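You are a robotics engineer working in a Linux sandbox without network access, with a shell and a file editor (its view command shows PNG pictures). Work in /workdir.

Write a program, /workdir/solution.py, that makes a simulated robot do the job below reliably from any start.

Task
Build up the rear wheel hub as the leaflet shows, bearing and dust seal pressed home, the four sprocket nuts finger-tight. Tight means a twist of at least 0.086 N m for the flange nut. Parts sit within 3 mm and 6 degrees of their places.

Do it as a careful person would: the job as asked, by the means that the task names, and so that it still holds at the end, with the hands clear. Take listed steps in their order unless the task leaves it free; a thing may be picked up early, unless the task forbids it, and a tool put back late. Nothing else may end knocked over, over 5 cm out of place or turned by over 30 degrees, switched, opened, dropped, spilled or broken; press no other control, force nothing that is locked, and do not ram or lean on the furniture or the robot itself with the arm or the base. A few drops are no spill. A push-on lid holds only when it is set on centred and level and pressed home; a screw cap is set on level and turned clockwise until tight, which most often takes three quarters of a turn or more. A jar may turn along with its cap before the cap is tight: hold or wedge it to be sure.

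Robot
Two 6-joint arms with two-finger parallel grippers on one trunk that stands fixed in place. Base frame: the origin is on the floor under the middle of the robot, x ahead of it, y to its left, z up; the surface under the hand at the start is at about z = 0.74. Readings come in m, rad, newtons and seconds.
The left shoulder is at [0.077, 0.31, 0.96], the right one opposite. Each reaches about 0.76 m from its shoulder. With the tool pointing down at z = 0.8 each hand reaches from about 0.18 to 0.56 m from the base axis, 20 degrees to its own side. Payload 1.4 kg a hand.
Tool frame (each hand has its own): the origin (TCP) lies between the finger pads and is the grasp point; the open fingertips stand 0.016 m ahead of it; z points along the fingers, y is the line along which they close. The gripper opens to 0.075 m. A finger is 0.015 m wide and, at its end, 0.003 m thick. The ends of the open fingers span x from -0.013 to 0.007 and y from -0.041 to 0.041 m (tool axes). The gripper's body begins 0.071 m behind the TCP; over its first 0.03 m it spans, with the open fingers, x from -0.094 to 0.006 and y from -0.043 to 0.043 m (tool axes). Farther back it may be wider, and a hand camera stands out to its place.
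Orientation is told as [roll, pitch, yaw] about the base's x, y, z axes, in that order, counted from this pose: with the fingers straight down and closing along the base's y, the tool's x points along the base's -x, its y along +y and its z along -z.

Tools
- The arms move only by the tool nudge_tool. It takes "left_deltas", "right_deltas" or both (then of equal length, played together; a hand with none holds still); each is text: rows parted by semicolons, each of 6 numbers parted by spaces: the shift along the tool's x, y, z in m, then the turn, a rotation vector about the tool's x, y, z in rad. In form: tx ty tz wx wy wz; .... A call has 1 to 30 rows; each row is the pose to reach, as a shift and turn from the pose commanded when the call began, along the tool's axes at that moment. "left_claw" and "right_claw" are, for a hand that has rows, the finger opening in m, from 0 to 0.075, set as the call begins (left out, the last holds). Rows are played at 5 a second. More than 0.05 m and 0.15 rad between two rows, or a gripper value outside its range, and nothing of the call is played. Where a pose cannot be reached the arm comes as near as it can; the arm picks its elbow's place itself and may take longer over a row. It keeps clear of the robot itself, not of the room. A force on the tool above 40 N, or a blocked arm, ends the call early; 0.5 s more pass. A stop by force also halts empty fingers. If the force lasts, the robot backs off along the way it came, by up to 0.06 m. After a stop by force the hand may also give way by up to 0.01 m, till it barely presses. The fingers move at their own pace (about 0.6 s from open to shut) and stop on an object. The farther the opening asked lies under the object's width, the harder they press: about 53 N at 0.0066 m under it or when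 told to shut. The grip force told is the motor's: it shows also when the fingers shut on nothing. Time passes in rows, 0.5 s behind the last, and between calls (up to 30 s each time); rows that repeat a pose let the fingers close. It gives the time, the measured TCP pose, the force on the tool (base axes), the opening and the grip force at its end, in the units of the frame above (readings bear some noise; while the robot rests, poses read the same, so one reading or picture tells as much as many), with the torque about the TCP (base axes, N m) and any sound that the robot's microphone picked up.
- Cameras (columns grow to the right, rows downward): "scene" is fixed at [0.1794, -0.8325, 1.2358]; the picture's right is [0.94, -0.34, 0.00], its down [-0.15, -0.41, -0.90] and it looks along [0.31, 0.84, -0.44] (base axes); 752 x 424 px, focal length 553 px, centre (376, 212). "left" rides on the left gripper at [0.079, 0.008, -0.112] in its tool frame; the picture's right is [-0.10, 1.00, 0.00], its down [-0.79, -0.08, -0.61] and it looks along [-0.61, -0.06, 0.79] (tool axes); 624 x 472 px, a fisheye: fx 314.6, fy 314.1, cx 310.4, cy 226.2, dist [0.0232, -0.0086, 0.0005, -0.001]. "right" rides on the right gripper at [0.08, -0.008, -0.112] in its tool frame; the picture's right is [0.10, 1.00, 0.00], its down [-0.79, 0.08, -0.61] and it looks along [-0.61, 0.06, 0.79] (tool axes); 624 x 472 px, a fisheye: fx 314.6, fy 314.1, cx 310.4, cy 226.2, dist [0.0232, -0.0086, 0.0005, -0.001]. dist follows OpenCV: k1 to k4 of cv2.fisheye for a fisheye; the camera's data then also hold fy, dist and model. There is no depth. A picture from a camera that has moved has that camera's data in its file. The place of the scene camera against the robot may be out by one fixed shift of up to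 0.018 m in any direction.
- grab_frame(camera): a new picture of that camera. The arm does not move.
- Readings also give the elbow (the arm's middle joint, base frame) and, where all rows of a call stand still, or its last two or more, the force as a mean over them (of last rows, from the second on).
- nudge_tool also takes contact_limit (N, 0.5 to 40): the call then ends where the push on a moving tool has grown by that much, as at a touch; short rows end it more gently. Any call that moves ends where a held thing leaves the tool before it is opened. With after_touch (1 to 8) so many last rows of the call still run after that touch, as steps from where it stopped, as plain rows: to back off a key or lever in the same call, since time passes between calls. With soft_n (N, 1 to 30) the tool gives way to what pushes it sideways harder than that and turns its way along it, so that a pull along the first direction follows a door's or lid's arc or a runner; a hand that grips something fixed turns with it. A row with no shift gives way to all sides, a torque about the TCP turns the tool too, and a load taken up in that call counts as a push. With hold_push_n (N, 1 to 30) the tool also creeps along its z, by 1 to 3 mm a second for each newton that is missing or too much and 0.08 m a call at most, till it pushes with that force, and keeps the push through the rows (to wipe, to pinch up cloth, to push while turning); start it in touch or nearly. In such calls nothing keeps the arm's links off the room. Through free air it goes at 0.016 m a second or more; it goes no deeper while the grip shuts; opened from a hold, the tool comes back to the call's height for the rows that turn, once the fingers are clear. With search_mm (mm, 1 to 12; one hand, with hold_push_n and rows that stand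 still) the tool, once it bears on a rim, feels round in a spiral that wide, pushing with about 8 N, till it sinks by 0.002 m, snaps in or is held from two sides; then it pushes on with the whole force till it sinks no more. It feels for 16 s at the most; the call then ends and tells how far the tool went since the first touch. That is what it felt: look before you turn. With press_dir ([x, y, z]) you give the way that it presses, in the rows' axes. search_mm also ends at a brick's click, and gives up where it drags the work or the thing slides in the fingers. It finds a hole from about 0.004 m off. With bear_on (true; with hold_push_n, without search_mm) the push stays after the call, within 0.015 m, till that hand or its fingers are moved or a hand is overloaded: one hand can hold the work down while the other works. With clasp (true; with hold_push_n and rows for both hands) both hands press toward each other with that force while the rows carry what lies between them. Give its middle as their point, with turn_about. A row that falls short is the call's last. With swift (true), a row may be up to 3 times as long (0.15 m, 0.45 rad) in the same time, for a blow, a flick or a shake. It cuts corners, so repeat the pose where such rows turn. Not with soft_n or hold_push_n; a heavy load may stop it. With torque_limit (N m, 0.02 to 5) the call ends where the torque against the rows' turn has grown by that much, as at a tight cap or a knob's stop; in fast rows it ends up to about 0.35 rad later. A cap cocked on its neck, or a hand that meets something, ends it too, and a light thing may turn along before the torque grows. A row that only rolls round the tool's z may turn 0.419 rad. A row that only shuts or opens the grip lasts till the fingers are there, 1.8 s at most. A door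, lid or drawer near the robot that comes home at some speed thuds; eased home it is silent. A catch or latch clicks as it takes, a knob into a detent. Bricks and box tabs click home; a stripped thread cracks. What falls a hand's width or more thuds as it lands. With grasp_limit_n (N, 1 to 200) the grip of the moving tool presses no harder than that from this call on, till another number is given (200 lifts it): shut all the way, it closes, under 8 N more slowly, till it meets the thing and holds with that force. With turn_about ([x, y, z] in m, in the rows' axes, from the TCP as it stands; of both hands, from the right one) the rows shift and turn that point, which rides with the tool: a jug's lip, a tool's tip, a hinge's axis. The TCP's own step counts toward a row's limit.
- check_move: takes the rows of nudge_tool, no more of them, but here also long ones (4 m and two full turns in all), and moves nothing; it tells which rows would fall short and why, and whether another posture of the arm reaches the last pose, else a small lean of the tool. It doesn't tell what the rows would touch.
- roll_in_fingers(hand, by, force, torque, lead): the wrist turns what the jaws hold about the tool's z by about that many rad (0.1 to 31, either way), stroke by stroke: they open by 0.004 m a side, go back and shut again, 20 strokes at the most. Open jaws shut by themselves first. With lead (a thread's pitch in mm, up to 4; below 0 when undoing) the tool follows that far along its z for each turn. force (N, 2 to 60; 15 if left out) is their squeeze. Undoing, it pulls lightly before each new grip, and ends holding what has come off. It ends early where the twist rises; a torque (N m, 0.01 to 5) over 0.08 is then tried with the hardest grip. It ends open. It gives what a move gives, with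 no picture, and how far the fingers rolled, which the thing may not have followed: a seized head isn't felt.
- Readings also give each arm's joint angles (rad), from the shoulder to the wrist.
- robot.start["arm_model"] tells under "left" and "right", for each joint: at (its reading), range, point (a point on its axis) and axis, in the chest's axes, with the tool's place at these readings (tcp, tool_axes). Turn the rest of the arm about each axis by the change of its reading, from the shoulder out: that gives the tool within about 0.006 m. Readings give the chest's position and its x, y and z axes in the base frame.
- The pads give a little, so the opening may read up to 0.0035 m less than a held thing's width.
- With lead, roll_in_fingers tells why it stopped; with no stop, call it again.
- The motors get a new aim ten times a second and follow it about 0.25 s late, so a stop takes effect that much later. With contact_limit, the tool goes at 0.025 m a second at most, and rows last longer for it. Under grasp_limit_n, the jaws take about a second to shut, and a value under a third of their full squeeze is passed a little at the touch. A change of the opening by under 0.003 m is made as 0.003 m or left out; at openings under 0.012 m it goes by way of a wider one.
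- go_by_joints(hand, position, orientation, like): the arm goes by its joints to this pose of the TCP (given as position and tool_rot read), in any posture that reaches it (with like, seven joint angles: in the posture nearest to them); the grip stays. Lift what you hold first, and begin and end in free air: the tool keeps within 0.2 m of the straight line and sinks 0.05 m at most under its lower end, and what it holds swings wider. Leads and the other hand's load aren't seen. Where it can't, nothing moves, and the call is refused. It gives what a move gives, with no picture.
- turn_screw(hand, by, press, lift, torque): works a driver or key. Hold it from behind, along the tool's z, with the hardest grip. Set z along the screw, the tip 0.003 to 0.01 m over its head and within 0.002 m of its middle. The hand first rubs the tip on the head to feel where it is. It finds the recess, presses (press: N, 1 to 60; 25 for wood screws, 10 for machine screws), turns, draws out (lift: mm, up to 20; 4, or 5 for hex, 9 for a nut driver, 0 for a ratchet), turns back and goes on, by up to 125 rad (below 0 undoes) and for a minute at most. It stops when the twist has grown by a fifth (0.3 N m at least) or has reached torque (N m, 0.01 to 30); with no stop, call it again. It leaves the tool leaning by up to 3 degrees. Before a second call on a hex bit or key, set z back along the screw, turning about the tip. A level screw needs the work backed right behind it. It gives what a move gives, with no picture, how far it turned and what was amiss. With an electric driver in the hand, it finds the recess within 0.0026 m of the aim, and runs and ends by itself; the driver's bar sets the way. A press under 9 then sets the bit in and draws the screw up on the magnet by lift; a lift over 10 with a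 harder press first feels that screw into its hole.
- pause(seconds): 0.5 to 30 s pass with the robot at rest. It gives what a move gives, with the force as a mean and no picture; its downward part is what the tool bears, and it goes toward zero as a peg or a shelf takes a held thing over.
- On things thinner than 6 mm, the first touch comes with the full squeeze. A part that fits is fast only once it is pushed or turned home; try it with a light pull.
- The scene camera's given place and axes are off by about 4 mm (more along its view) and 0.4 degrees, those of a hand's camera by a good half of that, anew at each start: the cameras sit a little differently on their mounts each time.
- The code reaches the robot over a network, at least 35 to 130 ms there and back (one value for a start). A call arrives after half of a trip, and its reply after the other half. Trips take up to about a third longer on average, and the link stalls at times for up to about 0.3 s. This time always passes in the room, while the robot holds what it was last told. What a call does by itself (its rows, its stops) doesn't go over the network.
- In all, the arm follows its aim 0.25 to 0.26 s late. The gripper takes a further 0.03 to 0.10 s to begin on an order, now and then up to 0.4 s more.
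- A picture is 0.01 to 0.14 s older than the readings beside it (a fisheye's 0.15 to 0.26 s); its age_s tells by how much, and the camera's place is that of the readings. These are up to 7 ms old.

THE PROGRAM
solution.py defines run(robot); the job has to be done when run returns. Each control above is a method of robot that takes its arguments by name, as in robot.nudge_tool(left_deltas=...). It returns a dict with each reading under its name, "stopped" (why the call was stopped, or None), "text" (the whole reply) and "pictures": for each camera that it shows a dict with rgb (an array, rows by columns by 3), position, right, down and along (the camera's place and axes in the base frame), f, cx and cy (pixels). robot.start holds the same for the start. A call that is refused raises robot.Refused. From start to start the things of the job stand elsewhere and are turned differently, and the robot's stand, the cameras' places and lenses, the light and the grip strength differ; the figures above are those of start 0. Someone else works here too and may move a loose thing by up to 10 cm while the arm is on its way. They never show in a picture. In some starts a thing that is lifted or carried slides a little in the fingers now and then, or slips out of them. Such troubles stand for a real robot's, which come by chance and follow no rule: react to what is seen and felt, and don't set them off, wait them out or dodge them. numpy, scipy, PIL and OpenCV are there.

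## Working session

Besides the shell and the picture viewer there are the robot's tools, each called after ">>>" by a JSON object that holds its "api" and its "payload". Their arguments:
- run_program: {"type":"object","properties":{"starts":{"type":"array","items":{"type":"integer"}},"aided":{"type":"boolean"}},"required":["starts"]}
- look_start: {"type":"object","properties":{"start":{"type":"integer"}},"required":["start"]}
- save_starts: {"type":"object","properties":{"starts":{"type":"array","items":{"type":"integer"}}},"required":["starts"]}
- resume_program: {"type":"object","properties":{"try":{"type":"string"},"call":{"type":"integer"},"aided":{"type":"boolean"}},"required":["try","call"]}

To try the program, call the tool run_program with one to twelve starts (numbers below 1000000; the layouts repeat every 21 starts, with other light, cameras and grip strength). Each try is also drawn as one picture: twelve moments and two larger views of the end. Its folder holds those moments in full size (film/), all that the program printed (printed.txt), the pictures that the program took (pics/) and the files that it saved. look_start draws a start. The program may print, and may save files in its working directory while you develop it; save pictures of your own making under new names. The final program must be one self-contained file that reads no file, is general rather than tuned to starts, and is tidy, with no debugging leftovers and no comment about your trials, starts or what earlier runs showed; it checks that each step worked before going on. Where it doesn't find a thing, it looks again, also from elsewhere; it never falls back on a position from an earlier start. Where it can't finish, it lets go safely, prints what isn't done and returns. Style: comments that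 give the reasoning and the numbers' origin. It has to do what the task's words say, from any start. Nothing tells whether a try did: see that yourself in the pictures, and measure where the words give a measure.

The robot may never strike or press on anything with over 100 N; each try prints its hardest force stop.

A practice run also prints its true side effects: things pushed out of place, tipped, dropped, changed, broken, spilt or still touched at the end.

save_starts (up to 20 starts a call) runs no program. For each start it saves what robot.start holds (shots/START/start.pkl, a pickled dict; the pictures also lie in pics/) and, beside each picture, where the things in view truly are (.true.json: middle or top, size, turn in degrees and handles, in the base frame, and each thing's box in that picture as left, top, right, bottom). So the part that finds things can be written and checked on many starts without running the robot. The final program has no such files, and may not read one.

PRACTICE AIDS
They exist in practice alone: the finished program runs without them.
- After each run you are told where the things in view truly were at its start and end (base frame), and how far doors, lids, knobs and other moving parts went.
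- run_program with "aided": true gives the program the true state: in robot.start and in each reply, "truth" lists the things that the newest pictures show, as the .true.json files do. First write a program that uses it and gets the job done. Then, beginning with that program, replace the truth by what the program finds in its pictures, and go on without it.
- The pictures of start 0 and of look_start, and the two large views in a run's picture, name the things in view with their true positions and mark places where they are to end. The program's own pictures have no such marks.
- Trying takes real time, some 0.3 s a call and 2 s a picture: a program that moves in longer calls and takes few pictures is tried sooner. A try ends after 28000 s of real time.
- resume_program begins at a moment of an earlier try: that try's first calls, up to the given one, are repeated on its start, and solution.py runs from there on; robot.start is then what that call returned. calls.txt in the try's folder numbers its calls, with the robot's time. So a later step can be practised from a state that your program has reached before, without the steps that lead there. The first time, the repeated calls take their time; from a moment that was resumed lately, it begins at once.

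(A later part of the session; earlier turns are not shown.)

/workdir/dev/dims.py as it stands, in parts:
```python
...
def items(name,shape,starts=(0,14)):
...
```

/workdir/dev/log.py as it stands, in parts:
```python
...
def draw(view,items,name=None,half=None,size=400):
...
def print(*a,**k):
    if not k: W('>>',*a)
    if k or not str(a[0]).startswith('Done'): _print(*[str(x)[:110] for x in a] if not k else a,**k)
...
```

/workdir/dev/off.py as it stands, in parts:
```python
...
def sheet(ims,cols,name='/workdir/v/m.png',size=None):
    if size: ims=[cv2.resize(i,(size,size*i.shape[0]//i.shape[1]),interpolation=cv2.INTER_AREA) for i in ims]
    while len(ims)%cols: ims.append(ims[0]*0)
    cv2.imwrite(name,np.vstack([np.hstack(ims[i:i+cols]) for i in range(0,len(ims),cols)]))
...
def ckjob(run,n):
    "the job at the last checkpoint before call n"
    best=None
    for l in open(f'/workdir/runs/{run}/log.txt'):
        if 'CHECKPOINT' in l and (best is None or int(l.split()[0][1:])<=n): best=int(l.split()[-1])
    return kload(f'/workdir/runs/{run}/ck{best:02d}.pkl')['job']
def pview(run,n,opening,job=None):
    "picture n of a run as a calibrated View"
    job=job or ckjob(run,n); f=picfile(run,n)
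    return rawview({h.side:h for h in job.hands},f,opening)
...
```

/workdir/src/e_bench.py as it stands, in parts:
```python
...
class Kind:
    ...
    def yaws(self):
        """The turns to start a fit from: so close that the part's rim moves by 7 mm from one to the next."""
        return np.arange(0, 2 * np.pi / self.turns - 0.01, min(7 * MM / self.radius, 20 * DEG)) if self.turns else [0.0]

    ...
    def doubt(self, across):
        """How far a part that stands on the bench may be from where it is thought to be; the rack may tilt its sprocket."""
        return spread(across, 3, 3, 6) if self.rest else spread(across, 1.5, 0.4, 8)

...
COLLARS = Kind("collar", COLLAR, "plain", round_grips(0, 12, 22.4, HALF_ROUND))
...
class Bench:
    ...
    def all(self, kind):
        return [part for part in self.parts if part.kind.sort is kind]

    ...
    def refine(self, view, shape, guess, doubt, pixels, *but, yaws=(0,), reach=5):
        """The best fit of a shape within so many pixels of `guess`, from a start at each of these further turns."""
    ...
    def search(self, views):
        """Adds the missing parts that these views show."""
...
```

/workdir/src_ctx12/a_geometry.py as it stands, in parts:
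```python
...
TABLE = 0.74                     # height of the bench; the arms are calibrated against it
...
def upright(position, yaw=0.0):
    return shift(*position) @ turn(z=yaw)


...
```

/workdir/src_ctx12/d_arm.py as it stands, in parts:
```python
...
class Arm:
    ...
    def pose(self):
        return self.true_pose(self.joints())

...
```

View /workdir/v/a1.png

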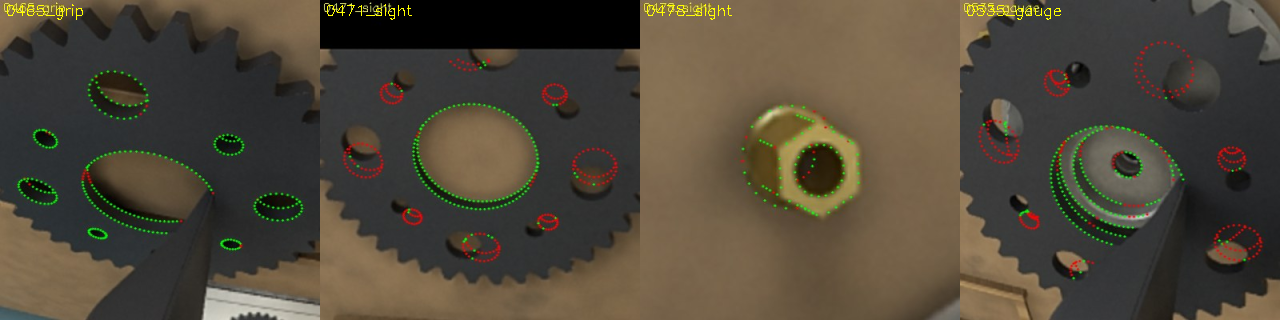

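```bash
cd /workdir/runs; grep -h -B9 -A6 "sprocket slipped" 060_start152/log.txt | cut -c1-170; echo; grep -l "sprocket slipped" 0[3-6]*/log.txt | tr '\n' ' '; echo; sed -n '614,617p' 060_start149/calls.txt | cut -c1-260
```

```text
#480 t818 gauge [0.5 -0.6 45.2 -0.7 -0.1 0.1] m 0.68 0.71 w51.5 TRUE-est [-0.7 0.8 -1.2] h43
#485 t826 height carrier 0.2 tilt 0.9 m 0.70 TRUE-est [-0.5 0.3 -0.7] h41
#485 t826 >> Done: carrier
#485 t826 CHECKPOINT 9
#486 t828 drag sprocket right lean 0.49 cost 1.59 [652.8 -184.4] -> [540.0 -480.0]
#494 t841 miss [0.5 -0.3 -1.6 0.1 -0.1 -0.4]
#496 t843 miss [-0.4 -0.5 0.2 -0.1 -0.0 -0.2]
#498 t845 grip w47.8 m 0.86 off [-0.5 0.4 0.3 0.2 0.0 0.1]
#499 t848   said: stopped in row 11 (right hand): the held thing left the tool; the commanded pose is now the measured one
#499 t848 >> Setback: the sprocket slipped out of the fingers
#505 t855 patch sprocket [640.0 -205.0] s 0.50 m 0.85
#505 t855 find sprocket [ 0.641 -0.236] []
#505 t855 drag sprocket right lean 0.49 cost 1.53 [639.3 -206.5] -> [540.0 -480.0]
#513 t867 miss [-0.2 -0.3 0.6 -0.1 -0.0 -0.1]
#515 t870 grip w48.1 m 0.85 off [-0.1 0.2 0.7 0.1 0.0 -0.0]
#516 t873   said: stopped in row 13 (right hand): the held thing left the tool; the commanded pose is now the measured one
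#516 t873 >> Setback: the sprocket slipped out of the fingers
#522 t880 patch sprocket [622.5 -240.0] s 0.52 m 0.81
#522 t880 find sprocket [ 0.622 -0.278] []
#522 t880 fetch sprocket right lean 0.00 cost 0.35 [623.7 -240.8] -> [411.6 -82.9]
#533 t898 miss [-0.6 -0.6 -1.9 -0.0 0.6 0.0]
#535 t900 miss [-1.1 0.8 -0.8 -0.0 0.1 0.0]
#537 t902 grip w48.1 m 0.84 off [0.1 1.3 -0.7 0.3 -0.0 -0.0]

038_start13/log.txt 038_start2/log.txt 038_start3/log.txt 040_start3/log.txt 040_start6/log.txt 041_start24/log.txt 041_start34/log.txt 045_start87/log.txt 053_start108/log.txt 053_start76/log.txt 056_start129/log.txt 056_start134/log.txt 056_start139/log.txt 060_start149/log.txt 060_start152/log.txt 
614 1020.1 s grab_frame
615 1022.1 s nudge_tool
616 1025.2 s nudge_tool
617 1027.0 s nudge_tool
```

```bash
cd /workdir/runs; for r in 045 053 056 060; do for d in ${r}_start*; do grep -h -B3 "slipped out" $d/log.txt | grep "said: stopped\|slipped out" | sed "s/^/$d /" | cut -c1-120; done; done | sed 's/the commanded pose.*//; s/(right hand)/R/; s/(left hand)/L/; s/the held thing left the tool/left/; s/ out of the fingers//'
```

```text
045_start42 #1061 t2248   said: stopped in row 7 R: left; 
045_start42 #1061 t2248 >> Setback: the collar slipped
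045_start48 #251 t409   said: stopped in row 5 L: left; 
045_start48 #251 t409 >> Setback: the damper slipped
045_start58 #982 t2101   said: stopped in row 6 L: left; 
045_start58 #982 t2101 >> Setback: the collar slipped
045_start60 #94 t202   said: stopped in row 5 L: left; 
045_start60 #94 t202 >> Setback: the bearing slipped
045_start87 #607 t957   said: stopped in row 13 R: left; 
045_start87 #607 t957 >> Setback: the sprocket slipped
045_start87 #642 t1012   said: stopped in row 17 R: left; 
045_start87 #642 t1012 >> Setback: the sprocket slipped
053_start108 #509 t851   said: stopped in row 9 R: left; 
053_start108 #509 t851 >> Setback: the sprocket slipped
053_start108 #568 t945   said: stopped in row 7 R: left; 
053_start108 #568 t945 >> Setback: the sprocket slipped
053_start68 #274 t484   said: stopped in row 5 L: left; 
053_start68 #274 t484 >> Setback: the damper slipped
053_start70 #1022 t2025   said: stopped in row 7 R: left; 
053_start70 #1022 t2025 >> Setback: the seal slipped
053_start73 #315 t540   said: stopped in row 4 L: left; 
053_start73 #315 t540 >> Setback: the damper slipped
053_start76 #533 t866   said: stopped in row 15 R: left; 
053_start76 #533 t866 >> Setback: the sprocket slipped
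056_start126 #246 t426   said: stopped in row 13 L: left; 
056_start126 #246 t426 >> Setback: the damper slipped
056_start126 #310 t538   said: stopped in row 6 L: left; 
056_start126 #310 t538 >> Setback: the damper slipped
056_start129 #529 t867   said: stopped in row 6 R: left; 
056_start129 #529 t867 >> Setback: the sprocket slipped
056_start132 #68 t163 >> Setback: the tube slipped
056_start134 #450 t781   said: stopped in row 11 R: left; 
056_start134 #450 t781 >> Setback: the sprocket slipped
056_start139 #620 t997   said: stopped in row 16 R: left; 
056_start139 #620 t997 >> Setback: the sprocket slipped
056_start142 #405 t721   said: stopped in row 7 L: left; 
056_start142 #405 t721 >> Setback: the damper slipped
060_start149 #616 t1025   said: stopped in row 11 R: left; 
060_start149 #616 t1025 >> Setback: the sprocket slipped
060_start152 #499 t848   said: stopped in row 11 R: left; 
060_start152 #499 t848 >> Setback: the sprocket slipped
060_start152 #516 t873   said: stopped in row 13 R: left; 
060_start152 #516 t873 >> Setback: the sprocket slipped
060_start155 #261 t510   said: stopped in row 11 L: left; 
060_start155 #261 t510 >> Setback: the damper slipped
060_start158 #382 t655   said: stopped in row 1 R: left; 
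060_start158 #382 t655 >> Setback: the damper slipped
060_start158 #999 t2120   said: stopped in row 4 L: left; 
060_start158 #999 t2120 >> Setback: the collar slipped
060_start164 #400 t711 >> Setback: the carrier slipped
```

```bash
cd /workdir/runs; grep -h -B4 -A5 "slipped out" 060_start155/log.txt 060_start164/log.txt 056_start126/log.txt | cut -c1-150; grep -h -B4 -A4 "sprocket slipped" 056_start139/log.txt 056_start134/log.txt 056_start129/log.txt | cut -c1-150; ls 060_start149/film 060_start149/pics | head -30 | tr '\n' ' '
```

```text
#246 t479 fetch damper left lean 0.00 cost 0.08 [437.8 405.6] -> [353.0 -13.1]
#257 t501 miss [-0.3 0.6 -0.7 0.2 -0.0 -0.2]
#259 t504 grip w33.6 m 0.72 off [1.8 1.5 1.4 -0.9 -0.9 1.8]
#261 t510   said: stopped in row 11 (left hand): the held thing left the tool; the commanded pose is now the measured one
#261 t510 >> Setback: the damper slipped out of the fingers
#265 t515 identify damper [442.5 230.0] -> 2 [-13. -42. 183.  64. -29. -38.] [0.37, 0.28, 0.9, 0.64, 0.38, 0.38] TRUE ('[-2.5 -1.0 0.0]', 90, 'h35')
#265 t515 patch damper [442.5 230.0] s 0.54 m 0.90
#265 t515 find damper [0.434 0.162] []
#265 t515 fetch damper left lean 0.00 cost 0.12 [519.5 297.2] -> [341.0 -64.6]
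#271 t530 sight damper m 0.80 moved [-0.3 3.2 0.6 0.0 0.0 0.1] z 0.6
--
#386 t690 fetch carrier right lean 0.00 cost 0.05 [382.6 -196.2] -> [367.9 -33.1]
#396 t704 miss [0.6 -0.7 0.8 -0.0 -0.1 -0.6]
#398 t707 grip w51.5 m 0.73 off [-0.2 -0.1 1.1 0.0 -0.1 -0.1]
#400 t711   said: heard: thud | stopped in row 3 (right hand): the held thing left the tool; the commanded pose is now the measured one
#400 t711 >> Setback: the carrier slipped out of the fingers
#404 t716 patch carrier [410.0 -182.5] s 0.74 m 0.74
#404 t716 find carrier [ 0.389 -0.132] []
#404 t716 fetch carrier right lean 0.00 cost 0.05 [409.2 -181.8] -> [367.5 -32.5]
#413 t731 miss [-1.9 -0.3 -1.6 -0.2 0.4 -0.4]
#415 t733 miss [-0.1 -0.1 -0.6 -0.1 0.1 0.1]
--
#232 t401 fetch damper left lean 0.00 cost 0.06 [441.6 308.5] -> [344.4 -47.0]
#242 t418 miss [0.4 0.2 -0.0 0.3 -0.0 0.3]
#244 t420 grip w32.3 m 0.55 off [0.5 1.4 2.2 0.7 1.0 -4.1]
#246 t426   said: stopped in row 13 (left hand): the held thing left the tool; the commanded pose is now the measured one
#246 t426 >> Setback: the damper slipped out of the fingers
#250 t431 identify damper [432.5 140.0] -> 1 [136. 167. -93. -79. -68. -54.] [0.7, 0.88, 0.25, 0.27, 0.3, 0.34] TRUE ('[-0.5 -5.0 0.0]', 180, 'h22')
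#250 t431 patch damper [432.5 140.0] s 0.60 m 0.88
#250 t431 find damper [0.405 0.033] []
#250 t431 fetch damper left lean 0.00 cost 0.09 [400.3 421.0] -> [395.4 -51.5]
#255 t446 sight damper m 0.79 moved [0.6 -1.4 2.2 0.0 0.0 0.0] z 2.2
--
#295 t508 fetch damper left lean 0.28 cost 0.29 [591.6 271.1] -> [343.4 -49.0]
#306 t530 miss [0.1 1.4 0.6 -0.0 -0.2 0.0]
#308 t533 grip w31.5 m 0.64 off [0.3 -0.3 2.2 0.4 0.3 -3.9]
#310 t538   said: stopped in row 6 (left hand): the held thing left the tool; the commanded pose is now the measured one
#310 t538 >> Setback: the damper slipped out of the fingers
#314 t542 sight seal m 0.86 moved [-0.3 -3.3 1.1 0.0 0.0 0.0] z 1.1
#314 t542 identify damper [555.0 67.5] -> 0 [194. 155. -70. -18. -24. -24.] [0.86, 0.83, 0.3, 0.43, 0.41, 0.4] TRUE ('[-2.0 4.5 0.0]', 0, 'h22')
#314 t542 patch damper [555.0 67.5] s 0.60 m 0.86
#314 t542 find damper [0.549 0.145] []
#314 t542 fetch damper left lean 0.35 cost 0.85 [556.3 70.7] -> [343.4 -49.5]
#609 t980 drag sprocket right lean 0.70 cost 2.51 [702.6 -185.7] -> [580.0 -440.0]
#617 t991 miss [-0.1 -1.5 -0.4 -0.3 -0.0 0.1]
#619 t993 grip w47.4 m 0.90 off [-0.6 0.5 -0.2 0.1 -0.0 0.2]
#620 t997   said: stopped in row 16 (right hand): the held thing left the tool; the commanded pose is now the measured one
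#620 t997 >> Setback: the sprocket slipped out of the fingers
#626 t1004 patch sprocket [672.5 -227.5] s 0.48 m 0.88
#626 t1004 find sprocket [ 0.665 -0.27 ] []
#626 t1004 drag sprocket right lean 0.56 cost 2.31 [672.2 -227.6] -> [580.0 -440.0]
#633 t1014 miss [1.8 -0.6 0.2 -0.1 -0.4 -0.2]
--
#444 t771 miss [2.3 -0.0 3.6 0.2 -0.4 -0.2]
#446 t773 miss [1.0 -0.6 1.5 0.1 -0.1 -0.1]
#448 t776 grip w46.8 m 0.86 off [-0.5 0.4 0.2 0.5 0.4 0.6]
#450 t781   said: stopped in row 11 (right hand): the held thing left the tool; the commanded pose is now the measured one
#450 t781 >> Setback: the sprocket slipped out of the fingers
#454 t787 patch sprocket [500.0 -77.5] s 0.36 m 0.30
#454 t787 find sprocket [ 0.45 -0.05] ['sprocket']
#456 t790 patch sprocket [492.5 -75.0] s 0.43 m 0.30
#456 t790 find sprocket [ 0.5   -0.078] ['sprocket']
--
#524 t860 miss [-2.8 0.2 -4.0 0.2 0.6 0.1]
#526 t863 miss [1.6 -0.3 -2.0 -0.2 -0.1 -0.3]
#528 t865 grip w46.7 m 0.86 off [-1.8 1.1 -3.6 -0.8 0.9 2.5]
#529 t867   said: stopped in row 6 (right hand): the held thing left the tool; the commanded pose is now the measured one
#529 t867 >> Setback: the sprocket slipped out of the fingers
#535 t875 patch sprocket [665.0 -235.0] s 0.48 m 0.85
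#535 t875 find sprocket [ 0.665 -0.256] []
#535 t875 drag sprocket right lean 0.49 cost 2.35 [667.8 -235.9] -> [640.0 -280.0]
#542 t885 miss [-0.1 -0.0 -0.9 -0.1 0.3 -0.1]
060_start149/film: 00_0s.png 01_54s.png 02_106s.png 03_216s.png 04_336s.png 05_523s.png 06_723s.png 07_994s.png 08_1228s.png 09_1516s.png 10_1772s.png 11_2092s.png  060_start149/pics: 000_left.json 000_left.png 000_right.json 000_right.png 000_scene.json 000_scene.png 006_left.json 006_left.png 008_left.json 008_left.png 011_left.json 011_left.png 013_left.json 013_left.png 016_left.json 
```

```bash
cd /workdir; cat src/c_view.py; cat dev/off.py
```

```text
# ---------------------------------------------------------------- pictures and the fitting of shapes to them

SIGHT_STEPS = np.r_[np.arange(1.2, 20, 1.0), np.arange(20, 130, 2.0)] * MM
# The circles of hub and carrier match at any turn, and one edge of a rib is easily taken for the other. So a fit
# is started at each of these turns.
QUARTER_TURN = np.arange(-42, 43, 6) * DEG


def camera_pose(picture):
    left, _, right = np.linalg.svd(np.c_[picture["right"], picture["down"], picture["along"]])
    return rigid(left @ right, picture["position"])


class Fit:
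    """Where a shape was found, what the picture alone tells of that, and how well its edges matched."""

    def __init__(self, pose, weight, match, extent):
        self.pose, self.weight, self.match, self.extent = pose, weight, match, extent


def best_fit(fits):
    return max(fits, key=lambda fit: fit.match)


def recent(method):
    """A property that is kept only for the last few views, to save memory."""
    return property(functools.lru_cache(maxsize=4)(method))


class View:
    """A picture of a hand's fisheye camera, taken at the joint readings `joints`."""

    def __init__(self, picture, arm, joints, opening):
        self.rgb, self.arm, self.joints, self.opening = picture["rgb"], arm, joints, opening
        self.focal = np.array([picture["f"], picture["fy"]])
        self.centre = np.array([picture["cx"], picture["cy"]])
        self.bend = np.r_[np.asarray(picture["dist"])[::-1], 1]
        self.locate()

    def locate(self):
        """Takes up the arm's newest calibration."""
        self.tool = self.arm.true_pose(self.joints)
        self.camera = self.tool @ self.arm.mount()
        self.eye, self.to_camera = self.camera[:3, 3], inverse(self.camera)

    @recent
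    def image(self):
        return cv2.GaussianBlur(self.rgb.astype(np.float32), (0, 0), 0.6)

    @recent
    def grain(self):
        """The picture's gradients as complex numbers, squared so that they don't tell which side is the brighter."""
        blurred = cv2.GaussianBlur(self.image, (0, 0), 1.2)
        slope = (cv2.Sobel(blurred, -1, 1, 0) + 1j * cv2.Sobel(blurred, -1, 0, 1)) / 8
        slope = np.take_along_axis(slope, abs(slope).argmax(axis=2)[..., None], 2)[..., 0]
        return (slope ** 2 / (abs(slope) ** 2 + 4)).astype(np.complex64)

    def colours(self):
        """Masks of the materials. Tones are logarithms counted from the bench's wood, which cancels light and cast."""
        red, green, blue = np.moveaxis(np.log(self.image + 4), -1, 0)
        tone, warmth = np.dstack([red - green, blue - green, green]), (red - blue) * (green > 3.5)
        red, blue, light = np.moveaxis(tone - np.median(tone[warmth >= 0.75 * np.percentile(warmth, 85)], axis=0), -1, 0)
        plain = (blue - red > 0.22) & (red > -0.45)
        return {"wood": (abs(red) < 0.07) & (abs(blue) < 0.09), "plain": plain,
                "black": plain & (light < -0.25), "grey": plain & (light > -0.45),
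                "brass": (blue < -0.1) & (blue + red < -0.15) & (red > -0.3), "red": red > 0.35, "green": red < -0.45}

    def past_hand(self):
        """A mask of the pixels that show something else than the hand and the lens's dark corners."""
        rows, columns = self.rgb.shape[:2]
        pixels = np.stack(np.meshgrid(np.arange(4, columns, 8), np.arange(4, rows, 8)), -1)
        blind = self.behind_hand(self.eye + self.rays(pixels.reshape(-1, 2))).reshape(pixels.shape[:2])
        blind |= length((pixels - self.centre) / self.focal) > 1.05
        return cv2.resize(cv2.dilate(np.uint8(blind), np.ones((3, 3))), (columns, rows), interpolation=cv2.INTER_NEAREST) == 0

    def project(self, points):
        points = apply(self.to_camera, points)
        aside = length(points[..., :2]) + 1e-12
        angle = np.arctan2(aside, points[..., 2])
        scale = angle * np.polyval(self.bend, np.minimum(angle, 1.5) ** 2) / aside
        return points[..., :2] * scale[..., None] * self.focal + self.centre

    def rays(self, pixels):
        flat = (pixels - self.centre) / self.focal
        angle = bent = length(flat) + 1e-12
        for _ in range(4):
            angle = bent / np.polyval(self.bend, angle ** 2)
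        rays = np.concatenate([flat * (np.sin(angle) / bent)[..., None], np.cos(angle)[..., None]], -1)
        return rays @ self.camera[:3, :3].T

    def in_frame(self, pixels, margin=5):
        return np.all((pixels > margin) & (pixels < np.array(self.rgb.shape[1::-1]) - 1 - margin), axis=-1)

    def hidden(self, points, things):
        """Which points lie behind any of the (shape, pose) pairs."""
        toward = self.eye - points
        sight = points[:, None] + (toward / length(toward)[:, None])[:, None] * SIGHT_STEPS[:, None]
        hidden = np.zeros(len(points), bool)
        for shape, pose in things:
            hidden |= shape.contains(apply(inverse(pose), sight)).any(axis=1)
        return hidden

    def behind_hand(self, points):
        toward = self.eye - points
        # The hand lies between 0.06 and 0.2 m from its camera.
        ranges = np.minimum(np.arange(0.06, 0.2, 1.5 * MM), length(toward)[:, None] - MM)
        sight = self.eye - (toward / length(toward)[:, None])[:, None] * ranges[..., None]
        return hand(self.opening).contains(apply(inverse(self.tool), sight)).any(axis=1)

    def seen_edges(self, shape, pose, others, past_hand=True):
        """The shape's edges, in its own frame, that nothing hides."""
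        edges = shape.outline(apply(inverse(pose), self.eye))
        edges = edges[self.in_frame(self.project(apply(pose, edges[:, :3])))]
        points = apply(pose, edges[:, :3])
        hidden = self.hidden(points, [(shape, pose), *others])
        return edges[~(hidden | self.behind_hand(points))] if past_hand else edges[~hidden]

    def trace(self, edges, pose):
        """Points, pixels, the unit normals there and the pixels that each point stands for."""
        points = apply(pose, edges[:, :3])
        pixels = self.project(points)
        along = self.project(points + edges[:, 3:] @ pose[:3, :3].T * 0.1) - pixels
        extent = length(along) + 1e-9
        return points, pixels, along[:, ::-1] * [-1, 1] / extent[:, None], extent * 10

    def nearest_edges(self, pixels, normals, reach):
        """How far along each normal the likeliest step in colour lies, and its contrast."""
        steps = np.arange(-reach - 1, reach + 1.01, 0.5)
        image, colours = self.image, 0
        for aside in (-1, 0, 1):
            spots = (pixels + aside * normals[:, ::-1] * [-1, 1])[:, None] + normals[:, None] * steps[:, None]
            colours = colours + cv2.remap(image, spots.astype(np.float32), None, cv2.INTER_CUBIC) / 3
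        slope = length(colours[:, 2:] - colours[:, :-2])
        before, here, after, steps = slope[:, :-2], slope[:, 1:-1], slope[:, 2:], steps[2:-2]
        merit = np.where((here >= before) & (here > after), np.sqrt(here) * np.exp(-(steps / reach) ** 2), 0)
        best = np.arange(len(merit)), merit.argmax(axis=1)
        peak = 0.25 * (before[best] - after[best]) / np.minimum(before[best] - 2 * here[best] + after[best], -1e-6)
        brightness = colours[:, 2:-2][best].mean(axis=1)
        return steps[best[1]] + np.clip(peak, -0.5, 0.5), (merit[best] > 0) * here[best] / (3 + 0.03 * brightness)

    def fit(self, shape, guess, doubt, others=(), reach=4, past_hand=True):
        """Moves the shape from `guess` (standard deviations `doubt`) until its edges lie on the picture's."""
        pose, prior = guess, np.diag(1 / doubt ** 2)
        reaches = [r for r in (12, 9, 7, 5, 4, 3) if r <= reach] + [2.5, 2, 2, 1.5, 1.5]
        for count, reach in enumerate(reaches):
            if count in (0, len(reaches) - 3):
                edges = self.seen_edges(shape, pose, others, past_hand)
            if len(edges) < 8:
                return Fit(guess, np.zeros((6, 6)), 0.0, 0.0)
            points, pixels, normals, extent = self.trace(edges, pose)
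            miss, contrast = self.nearest_edges(pixels, normals, reach)
            slopes = np.stack([((self.project(points + 1e-5 * axis) - pixels) * normals).sum(1) for axis in np.eye(3)], 1) / 1e-5
            jacobian = np.c_[slopes, np.cross(points - pose[:3, 3], slopes)]
            # An edge is good to a quarter of a pixel over stretches of 15 pixels: about one unit of weight a pixel.
            weights = extent * np.minimum(contrast, 1) / (1 + (miss / (0.3 * reach)) ** 2) * min(1, (2 / reach) ** 2)
            weight, pull = jacobian.T @ (jacobian * weights[:, None]), jacobian.T @ (weights * miss)
            # Blur and chamfers blunt a part's apparent size by some 0.15 mm, and so the range that follows from it.
            ray = np.r_[pose[:3, 3] - self.eye, 0, 0, 0] * 0.15 * MM / shape.radius
            keep = np.eye(6) - np.outer(weight @ ray, ray) / (1 + ray @ weight @ ray)
            weight, pull = keep @ weight, keep @ pull
            pose = moved(pose, np.linalg.solve(weight + prior, pull - prior @ offset(guess, pose)))
        hits = np.minimum(contrast, 1) * np.exp(-(miss / 0.8) ** 2)
        return Fit(pose, weight, np.average(hits, weights=extent), extent.sum())

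    def slide(self, shape, pose, radius, others=(), past_hand=True):
        """The pose swung about the camera, by up to `radius` pixels, to where its edges match best."""
        edges = self.seen_edges(shape, pose, others, past_hand)
        if len(edges) < 8:
            return pose
        points, pixels, normals, extent = self.trace(edges, pose)
        field, score = np.pad(self.grain, radius), 0
        for (u, v), normal, size in zip(np.round(pixels).astype(int), normals, extent):
            score = score + size * (field[v:v + 2 * radius + 1, u:u + 2 * radius + 1] * complex(normal[0], -normal[1]) ** 2).real
        best = np.array(np.unravel_index(score.argmax(), score.shape)[::-1]) - radius
        ray = points.mean(axis=0) - self.eye
        slopes = [self.project(self.eye + ray + 1e-5 * np.cross(axis, ray)) - self.project(self.eye + ray) for axis in np.eye(3)]
        swing = np.linalg.pinv(np.transpose(slopes) / 1e-5, rcond=1e-3) @ best
        return shift(*self.eye) @ turn(*swing) @ shift(*-self.eye) @ pose

    def seek(self, shape, guess, pixels):
        """The best fit of the hub or the carrier within so many pixels of a guess that is poor in range, tilt and turn."""
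        doubt = spread(20, 20, 4, 6)
        starts = [shift(*(guess[:3, 3] - self.eye) * share) @ guess for share in (-0.1, 0, 0.1)]
        rough = best_fit(self.fit(shape, self.slide(shape, start, pixels), doubt, reach=9) for start in starts)
        return best_fit(self.fit(shape, rough.pose @ turn(z=yaw), doubt, reach=5) for yaw in QUARTER_TURN)
import sys,glob,pickle,time; sys.path.insert(0,'/workdir/dev')
exec(''.join(open(f).read() for f in sorted(glob.glob('/workdir/src/[a-z]_*.py'))))
np.set_printoptions(precision=4,suppress=True,linewidth=200)
class FakeArm:
    def __init__(s,cam,tool,side): s.cam,s.tool,s.side=cam,tool,side
    def true_pose(s,q): return s.tool
    def mount(s): return inverse(s.tool)@s.cam
def mkview(l,raw=False):
    cam,tool=l['raw'] if raw else (l['camera'],l['tool'])
    return View(dict(rgb=l['rgb'],f=l['focal'][0],fy=l['focal'][1],cx=l['centre'][0],cy=l['centre'][1],dist=l['bend'][:4][::-1]),FakeArm(cam,tool,l['side']),None,l['opening'])
def sheet(ims,cols,name='/workdir/v/m.png',size=None):
    if size: ims=[cv2.resize(i,(size,size*i.shape[0]//i.shape[1]),interpolation=cv2.INTER_AREA) for i in ims]
    while len(ims)%cols: ims.append(ims[0]*0)
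    cv2.imwrite(name,np.vstack([np.hstack(ims[i:i+cols]) for i in range(0,len(ims),cols)]))
SURV=[0,1,2,3,4,5,6,7,8,9,13,19]
def surv(i): return pickle.load(open(f'/workdir/runs/028_start{i}/survey.pkl','rb'))
def truth_pose(t):
    T=upright((*t['centre'][:2],t['foot_top_z'][0]),t['yaw']*DEG)
    return T
_x=open('/workdir/dev/xlib.py').read(); exec(_x[_x.index('def draw('):_x.index('def look_pose')])
import json
def loadpic(f):
    p={k:(np.array(v) if isinstance(v,list) else v) for k,v in json.load(open(f[:-4]+'.json')).items()}; p['rgb']=cv2.imread(f)[...,::-1].copy(); return p
def alltruth(i):
    out=[]
    for f in glob.glob(f'/workdir/shots/{i}/pics/*.true.json'):
        for t in json.load(open(f))['things']:
            if not any(t['name']==o['name'] and t['centre']==o['centre'] for o in out): out.append(t)
    return out
def rawarms(i):
    class FR: start=pickle.load(open(f'/workdir/shots/{i}/start.pkl','rb'))
    return {h:Arm(FR,h,dict(FR.start),lambda s:None) for h in SHOULDERS}
def rawview(arms,f,opening=.05):
    a=arms[f[:-4].split('_')[-1]]; p=loadpic(f); return View(p,a,a.joints(camera_pose(p)@inverse(a.given_mount)),opening)
def LOG(*a): pass
_x=open('/workdir/dev/log.py').read(); exec(_x[_x.index('import pickle'):_x.index('def LOG')]); 
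class NoRobot:
    class Refused(Exception): pass
def kload(f):
    return load(f,NoRobot)
def ckjob(run,n):
    "the job at the last checkpoint before call n"
    best=None
    for l in open(f'/workdir/runs/{run}/log.txt'):
        if 'CHECKPOINT' in l and (best is None or int(l.split()[0][1:])<=n): best=int(l.split()[-1])
    return kload(f'/workdir/runs/{run}/ck{best:02d}.pkl')['job']
def pview(run,n,opening,job=None):
    "picture n of a run as a calibrated View"
    job=job or ckjob(run,n); f=picfile(run,n)
    return rawview({h.side:h for h in job.hands},f,opening)
def picfile(run,n):
    calls=[int(l.split()[0]) for l in open(f'/workdir/runs/{run}/calls.txt') if 'grab_frame' in l]
    pics=sorted((f for f in glob.glob(f'/workdir/runs/{run}/pics/*.png') if not os.path.basename(f).startswith('000_')),key=lambda f:int(os.path.basename(f).split('_')[0]))
    return pics[calls.index(n)]
```

```bash
cd /workdir
cp -r src src_ctx14; cat > /tmp/st.py <<'E'
import re,glob,numpy as np,collections
H=collections.defaultdict(list); L=collections.defaultdict(list)
for f in glob.glob('runs/0[456]*/log.txt'):
    if f.split('/')[1][:3] not in('045','053','056','060'): continue
    ls=open(f).read().split('\n'); lastg=None
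    for l in ls:
        m=re.search(r'gauge \[([^\]]*)\] m (\S+)',l)
        if m: lastg=([float(x) for x in m.group(1).split()],float(m.group(2)),l)
        m=re.search(r'height (\w+) (\S+) tilt \S+ m (\S+)(?: TRUE-est \[([^\]]*)\])?',l)
        if m:
            e=[float(x) for x in m.group(4).split()] if m.group(4) else [0,0,0]
            H[m.group(1)].append((float(m.group(3)),np.hypot(*e[:2]),lastg is not None))
            if lastg: L[m.group(1)].append((np.hypot(*lastg[0][:2]),lastg[0][2],np.hypot(*e[:2]),f.split('/')[1],lastg[2].split()[0]))
            lastg=None
for k,v in H.items():
    v=np.array(v); ok=v[:,1]<4
    print(k,len(v),'good m pct',np.percentile(v[ok,0],(0,1,5,25,50)).round(2),'first',np.percentile(v[ok&(v[:,2]>0),0],(0,1,5,25,50)).round(2),'bad',v[~ok,0][:14])
for k,v in L.items():
    a=np.array([x[:3] for x in v]); print(k,len(a),'lateral',np.percentile(a[:,0],(50,90,97,100)).round(1),'z',np.percentile(a[:,1],(0,10,50,90,100)).round(1))
print([(round(x[0],1),x[1],round(x[2],1),x[3],x[4]) for x in sorted(L['nut'])[-10:]])
E
python /tmp/st.py; sed -n 1,75p src/b_shapes.py
```

```text
tube 59 good m pct [0.46 0.47 0.49 0.53 0.56] first [0.46 0.47 0.49 0.53 0.56] bad []
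bearing 100 good m pct [0.39 0.45 0.59 0.68 0.74] first [0.39 0.45 0.62 0.71 0.76] bad []
carrier 45 good m pct [0.49 0.52 0.57 0.66 0.69] first [0.49 0.52 0.57 0.66 0.69] bad []
sprocket 62 good m pct [0.43 0.44 0.67 0.7  0.75] first [0.43 0.53 0.68 0.7  0.75] bad [0.21 0.23 0.25 0.21 0.22 0.23 0.22 0.22 0.26 0.22 0.21 0.25 0.22 0.22]
nut 1361 good m pct [0.68 0.74 0.77 0.81 0.83] first [0.72 0.75 0.78 0.83 0.86] bad [0.47 0.41 0.41 0.45 0.46 0.46 0.46 0.49 0.48 0.49 0.44 0.45]
seal 85 good m pct [0.45 0.46 0.48 0.55 0.57] first [0.45 0.45 0.48 0.53 0.57] bad []
collar 41 good m pct [0.62 0.63 0.65 0.69 0.73] first [0.62 0.63 0.65 0.7  0.74] bad []
tube 48 lateral [0.6 1.2 1.5 1.7] z [33.4 36.6 39.6 41.  42.5]
bearing 48 lateral [0.4 0.6 0.9 1.8] z [54.2 55.4 57.5 59.2 60.2]
carrier 45 lateral [0.6 1.  1.2 2.7] z [45.2 45.4 45.5 45.7 49.9]
sprocket 44 lateral [0.6 1.  1.5 1.8] z [35.4 36.5 37.4 38.2 39.7]
nut 171 lateral [0.4 0.9 1.2 3.8] z [37.4 38.  38.5 39.1 39.8]
seal 41 lateral [0.7 1.2 1.8 2.4] z [33.5 35.2 36.3 37.2 38.3]
collar 40 lateral [0.8 1.8 2.  2.7] z [27.6 27.9 28.3 29.8 32.9]
[(np.float64(1.0), 39.6, np.float64(0.4), '056_start132', '#675'), (np.float64(1.1), 38.6, np.float64(1.4), '060_start152', '#773'), (np.float64(1.1), 39.8, np.float64(1.3), '056_start139', '#905'), (np.float64(1.2), 38.7, np.float64(0.3), '045_start52', '#645'), (np.float64(1.2), 39.1, np.float64(0.7), '045_start58', '#614'), (np.float64(1.3), 39.3, np.float64(1.5), '060_start159', '#795'), (np.float64(1.3), 38.4, np.float64(0.8), '060_start154', '#538'), (np.float64(1.7), 39.2, np.float64(0.8), '060_start151', '#548'), (np.float64(2.6), 39.1, np.float64(0.8), '045_start57', '#767'), (np.float64(3.8), 38.0, np.float64(14.6), '060_start157', '#830')]

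# ---------------------------------------------------------------- shapes
# Dimensions are in millimetres, measured on the parts; z counts from a part's foot.

def arc(radius, z, start=0.0, end=2 * np.pi, at=(0, 0)):
    """Points about 2 mm apart on a level arc, each with the step to the next one."""
    count = max(int(abs(end - start) * max(radius / 2, 3.5)), 2)
    angle = start + (end - start) * (np.arange(count) + 0.5) / count
    cos, sin, pace = np.cos(angle), np.sin(angle), radius * (end - start) / count
    return np.c_[at[0] + radius * cos, at[1] + radius * sin, np.full(count, z), -sin * pace, cos * pace, 0 * cos]


def line(start, end):
    start, run = np.array(start, float), np.subtract(end, start)
    count = max(int(length(run) / 1.5), 2)
    return np.c_[start + run * (np.arange(count)[:, None] + 0.5) / count, np.tile(run / count, (count, 1))]


def mirrored(*edges):
    edges = np.vstack(edges)
    return np.vstack([edges, edges * [1, -1, 1, 1, -1, 1]])


def repeated(times, *edges):
    edges = np.vstack(edges).reshape(-1, 3)
    return np.vstack([apply(turn(z=2 * np.pi * k / times), edges).reshape(-1, 6) for k in range(times)])


def within(value, low, high):
    # The margin keeps an edge from being hidden by the faces that meet in it.
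    return (value > low + 0.25) & (value < high - 0.25)


def rings(x, y, z, *sections):
    """Whether points lie in any of the rings (inner radius, outer radius, bottom, top)."""
    radius = np.hypot(x, y)
    return np.any([within(radius, a, b) & within(z, c, d) for a, b, c, d in sections], axis=0)


def folded(x, y):
    """Maps a shape with the symmetry of a square onto its first eighth."""
    return np.maximum(abs(x), abs(y)), np.minimum(abs(x), abs(y))


class Shape:
    """Sharp edges, upright cylinders (x, y, radius, bottom, top) and a test for `inside`, all at the pose `lie`."""

    def __init__(self, edges, solid, barrels=(), lie=np.eye(4)):
        self.sharp, self.solid, self.barrels, self.lie = np.vstack(edges), solid, barrels, lie
        self.points = apply(lie, self.sharp[:, :3] * MM)
        self.radius, self.height = length(self.points[:, :2]).max(), self.points[:, 2].max()

    def set_on_bench(self, rotation):
        """The rotation, with the shift that centres the turned shape and has it touch the bench."""
        points = apply(rotation, self.points)
        low, high = points.min(axis=0), points.max(axis=0)
        return shift(*-(low + high)[:2] / 2, -low[2]) @ rotation

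    def contains(self, points):
        return self.solid(*np.moveaxis(apply(inverse(self.lie), points) / MM, -1, 0))

    def outline(self, eye):
        """The sharp edges and, as seen from `eye`, the flanks of the cylinders."""
        edges = [self.sharp]
        for x, y, radius, low, high in self.barrels:
            toward = apply(inverse(self.lie), eye)[:2] / MM - (x, y)
            half = np.arccos(min(radius / length(toward), 1))
            for angle in heading(toward) + np.array([-half, half]):
                foot = x + radius * np.cos(angle), y + radius * np.sin(angle)
                edges.append(line((*foot, low), (*foot, high)))
        edges = np.vstack(edges) * MM
        return np.c_[apply(self.lie, edges[:, :3]), edges[:, 3:] @ self.lie[:3, :3].T]


def fingers(opening):
```

```bash
cd /workdir/runs/060_start151; sed -n '/Done: bearing still/,$p' log.txt | cut -c1-170 | head -64; sed -n 75,171p /workdir/src/b_shapes.py | grep -n -A12 "^COLLAR\|^CARRIER\|^SPROCKET" | cut -c1-200 | head -50
```

```text
#951 t2057 >> Done: bearing still fast
#951 t2057 CHECKPOINT 16
#952 t2058 ferry collar right lean 0.91 cost 1.33 [697.6 -25.9] -> [500.0 -240.0]
#956 t2068 sight collar m 0.49 moved [3.7 4.6 1.4 0.0 0.0 1.2] z 1.4
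#958 t2070 sight collar m 0.59 moved [1.1 1.5 1.8 0.0 0.0 3.4] z 1.8
#958 t2070 >> Setback: the collar has to be taken another way
#959 t2072 rake collar [0.015 0.98  1.   ] 0.7016
#962 t2082 miss [0.5 -0.5 2.1 0.0 -0.1 0.0]
#963 t2082 sight collar m 0.53 moved [-4.0 -6.4 0.6 0.0 0.0 0.3] z 0.6
#964 t2084 miss [1.3 -0.1 2.3 0.2 -0.3 -0.2]
#965 t2084 sight collar m 0.44 moved [0.6 -0.4 0.4 0.0 0.0 -0.7] z 0.4
#966 t2086 miss [0.5 -0.8 -1.4 0.1 0.1 0.0]
#967 t2086 sight collar m 0.42 moved [-0.5 0.2 0.2 0.0 0.0 0.3] z 0.2
#974 t2102 identify collar [652.5 -40.0] -> 0 [51. 41.] [0.69, 0.58] TRUE ('[-12.5 -12.0 0.0]', 0, 'h22')
#974 t2102 patch collar [652.5 -40.0] s 0.75 m 0.69
#974 t2102 find collar [ 0.643 -0.05 ] []
#974 t2102 ferry collar right lean 0.70 cost 0.95 [644.4 -43.7] -> [480.0 -260.0]
#977 t2110 identify collar [644.4 -43.7] -> 1 [46. 55.] [0.56, 0.51] TRUE ('[-4.4 -8.3 0.8]', 0, 'h22')
#977 t2110 >> Setback: the collar lies otherwise than it seemed to
#978 t2112 flip collar left lean 0.84 cost 1.53 [641.0 -45.8] -> [414.5 289.5]
#983 t2125 identify collar [641.0 -45.8] -> 1 [37. 81.] [0.53, 0.61] TRUE ('[-1.0 -6.2 1.8]', 0, 'h22')
#983 t2125 sight collar m 0.33 moved [0.0 0.0 -1.8 -0.0 -0.2 0.0] z -1.8
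#983 t2125 >> Setback: the collar isn't where it was
#988 t2138 identify collar [652.5 -42.5] -> 0 [47. 45.] [0.67, 0.6] TRUE ('[-12.5 -9.5 0.0]', 0, 'h22')
#988 t2138 patch collar [652.5 -42.5] s 0.73 m 0.67
#988 t2138 find collar [ 0.641 -0.046] []
#988 t2138 ferry collar right lean 0.84 cost 1.12 [644.6 -45.0] -> [480.0 -280.0]
#991 t2146 identify collar [644.6 -45.0] -> 1 [36. 78.] [0.52, 0.59] TRUE ('[-4.6 -7.0 0.7]', 0, 'h22')
#991 t2146 >> Setback: the collar lies otherwise than it seemed to
#992 t2148 flip collar left lean 0.84 cost 1.75 [641.2 -46.2] -> [414.5 289.5]
#997 t2161 identify collar [641.2 -46.2] -> 1 [28. 77.] [0.5, 0.59] TRUE ('[-1.2 -5.8 1.1]', 0, 'h22')
#997 t2161 sight collar m 0.36 moved [0.0 0.0 -1.1 0.1 -0.2 0.0] z -1.1
#997 t2161 >> Setback: the collar isn't where it was
#1002 t2174 identify collar [652.5 -42.5] -> 1 [41. 47.] [0.64, 0.62] TRUE ('[-12.5 -9.5 0.0]', 0, 'h22')
#1002 t2174 patch collar [652.5 -42.5] s 0.73 m 0.62
#1002 t2174 find collar [ 0.641 -0.046] []
#1002 t2174 flip collar left lean 0.84 cost 3.64 [644.6 -45.3] -> [411.2 285.1]
#1006 t2187 identify collar [644.6 -45.3] -> 0 [83. 80.] [0.68, 0.59] TRUE ('[-4.6 -6.7 0.4]', 0, 'h22')
#1006 t2187 >> Setback: the collar lies otherwise than it seemed to
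#1007 t2188 ferry collar right lean 0.84 cost 1.22 [642.9 -45.7] -> [480.0 -280.0]
#1012 t2205 identify collar [642.9 -45.7] -> 1 [20. 88.] [0.47, 0.63] TRUE ('[-2.9 -6.3 0.7]', 0, 'h22')
#1012 t2205 >> Setback: the collar lies otherwise than it seemed to
#1013 t2207 flip collar right lean 0.84 cost 2.90 [642.1 -45.0] -> [451.2 -285.1]
#1017 t2213 identify collar [642.1 -45.0] -> 1 [ 3. 43.] [0.41, 0.53] TRUE ('[-2.1 -7.0 1.2]', 0, 'h22')
#1017 t2213 sight collar m 0.27 moved [0.0 0.0 -1.2 0.0 0.3 -0.0] z -1.2
#1017 t2213 >> Setback: the collar isn't where it was
#1021 t2218 identify collar [655.0 -40.0] -> 1 [40. 45.] [0.63, 0.6] TRUE ('[-15.0 -12.0 0.0]', 0, 'h22')
#1021 t2218 patch collar [655.0 -40.0] s 0.74 m 0.60
#1021 t2218 find collar [ 0.642 -0.045] []
#1021 t2218 flip collar left lean 0.84 cost 3.83 [644.6 -44.1] -> [411.2 285.1]
#1025 t2231 identify collar [644.6 -44.1] -> 1 [60. 74.] [0.61, 0.58] TRUE ('[-4.6 -7.9 0.7]', 0, 'h22')
#1025 t2231 sight collar m 0.24 moved [0.0 0.0 -0.7 0.0 0.0 -0.0] z -0.7
#1025 t2231 >> Setback: the collar isn't where it was
#1030 t2244 identify collar [652.5 -42.5] -> 1 [42. 43.] [0.65, 0.59] TRUE ('[-12.5 -9.5 0.0]', 0, 'h22')
#1030 t2244 patch collar [652.5 -42.5] s 0.74 m 0.59
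#1030 t2244 find collar [ 0.645 -0.044] []
#1030 t2244 flip collar left lean 0.91 cost 4.18 [646.5 -45.7] -> [411.2 285.1]
#1034 t2257 identify collar [646.5 -45.7] -> 1 [ 9. 82.] [0.43, 0.6] TRUE ('[-6.5 -6.3 0.7]', 0, 'h22')
#1034 t2257 sight collar m 0.26 moved [0.0 0.0 -0.7 -0.0 -0.0 0.0] z -0.7
#1034 t2257 >> Setback: the collar isn't where it was
#1039 t2270 identify collar [652.5 -42.5] -> 0 [50. 43.] [0.69, 0.6] TRUE ('[-12.5 -9.5 0.0]', 0, 'h22')
#1039 t2270 patch collar [652.5 -42.5] s 0.74 m 0.69
#1039 t2270 find collar [ 0.646 -0.046] []
#1039 t2270 ferry collar right lean 0.70 cost 1.19 [644.3 -45.2] -> [480.0 -260.0]
39:CARRIER = Shape([arc(57.9, 23.8), arc(57.9, 18), arc(25.8, 36.6), arc(20.1, 36.6), arc(20.1, 29.1), arc(5.9, 29.1),
40-                 repeated(4, arc(2.9, 41, at=STUDS[0]))], carrier_solid, [(*at, 3.95, 24.5, 39.5) for at in STUDS])
41-
42-
43-def sprocket_solid(x, y, z):
44-    x, y = folded(x, y)
45-    return rings(x, y, z, (26.4, 71, 0, 6)) & (np.hypot(x - 50, y) > 9.1) & (np.hypot(x - STUD, y - STUD) > 4.6)
46-
47-
48:SPROCKET = Shape([edge for z in (0, 6) for edge in (
49-    arc(26.4, z), repeated(4, arc(4.4, z, at=STUDS[0]), arc(8.9, z, at=(50, 0))))], sprocket_solid)
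50-
51-# The carrier with the sprocket on it, whose holes show the turn when nuts hide the studs.
52-CROWN = Shape([CARRIER.sharp, arc(26.4, 30.3), repeated(4, arc(8.9, 30.3, at=(50, 0)))],
53-              lambda x, y, z: carrier_solid(x, y, z) | sprocket_solid(x, y, z - 24.3), CARRIER.barrels)
54-# What is left to be seen of it once nuts and seal are on.
55-UNIT = Shape([arc(25.8, 36.6), arc(20.1, 36.6), arc(5.9, 29.1),
56-              repeated(4, arc(8.9, 30.3, at=(50, 0)), arc(4.1, 42.3, at=STUDS[0]))], CROWN.solid)
57-
58-POCKET = 37.5                    # from the hub's axis to the middle of a damper in its pocket
59-
60-
--
94:COLLAR = bush(5.95, 11.2, 22)
95-NUT = Shape([arc(4.1, 12), arc(4.1, 0), arc(8.6, 0.5),
96-             repeated(6, line((6.5, -3, 12), (6.5, 3, 12)), line((6.5, 3.75, 3), (6.5, 3.75, 11)))], nut_solid)
97-
```

```bash
cd /workdir; grep -n -B1 -A8 "^def bush" src/b_shapes.py; cat > /tmp/c1.py <<'E'
exec(open('/workdir/dev/off.py').read())
run='060_start151'; job=ckjob(run,977); ims=[]
for n in (977,983,991,1012):
    v=pview(run,n,0.0364,job); g=upright((0.641,-0.047,TABLE))
    for K in COLLARS.postures:
        f=job.bench.refine(v,K.shape,g,K.doubt(8),12,*job.bench.all(COLLARS),yaws=K.yaws())
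        print(n,K.shape.height,round(f.match,2),round(f.extent),f.pose[:3,3]); ims.append(draw(v,[(K.shape,f.pose)],half=40,size=320))
sheet(ims,4)
E
python /tmp/c1.py
```

```text
152-
153:def bush(inner, outer, top, *marks):
154-    """A plain ring; `marks` are the radii of further circles on its top."""
155-    return Shape([arc(r, z) for r in (inner, outer) for z in (0, top)] + [arc(r, top) for r in marks],
156-                 lambda x, y, z: rings(x, y, z, (inner, outer, 0, top)), [(0, 0, outer, 0, top)])
157-
158-
159-def nut_solid(x, y, z):
160-    flat = np.hypot(x, y) * np.cos(wrapped(np.arctan2(y, x), np.pi / 3))
161-    return ((flat < 6.25) & rings(x, y, z, (4.1, 9, 0, 12))) | rings(x, y, z, (4.1, 8.6, 0, 1.2))
977 0.022 0.61 291 [ 0.644 -0.043  0.74 ]
977 0.022354912092746683 0.51 261 [ 0.64  -0.047  0.739]
983 0.022 0.64 279 [ 0.645 -0.047  0.74 ]
983 0.022354912092746683 0.61 266 [ 0.64  -0.042  0.74 ]
991 0.022 0.56 293 [ 0.643 -0.042  0.741]
991 0.022354912092746683 0.58 273 [ 0.64  -0.047  0.74 ]
1012 0.022 0.54 289 [ 0.646 -0.046  0.741]
1012 0.022354912092746683 0.63 269 [ 0.641 -0.045  0.739]
```

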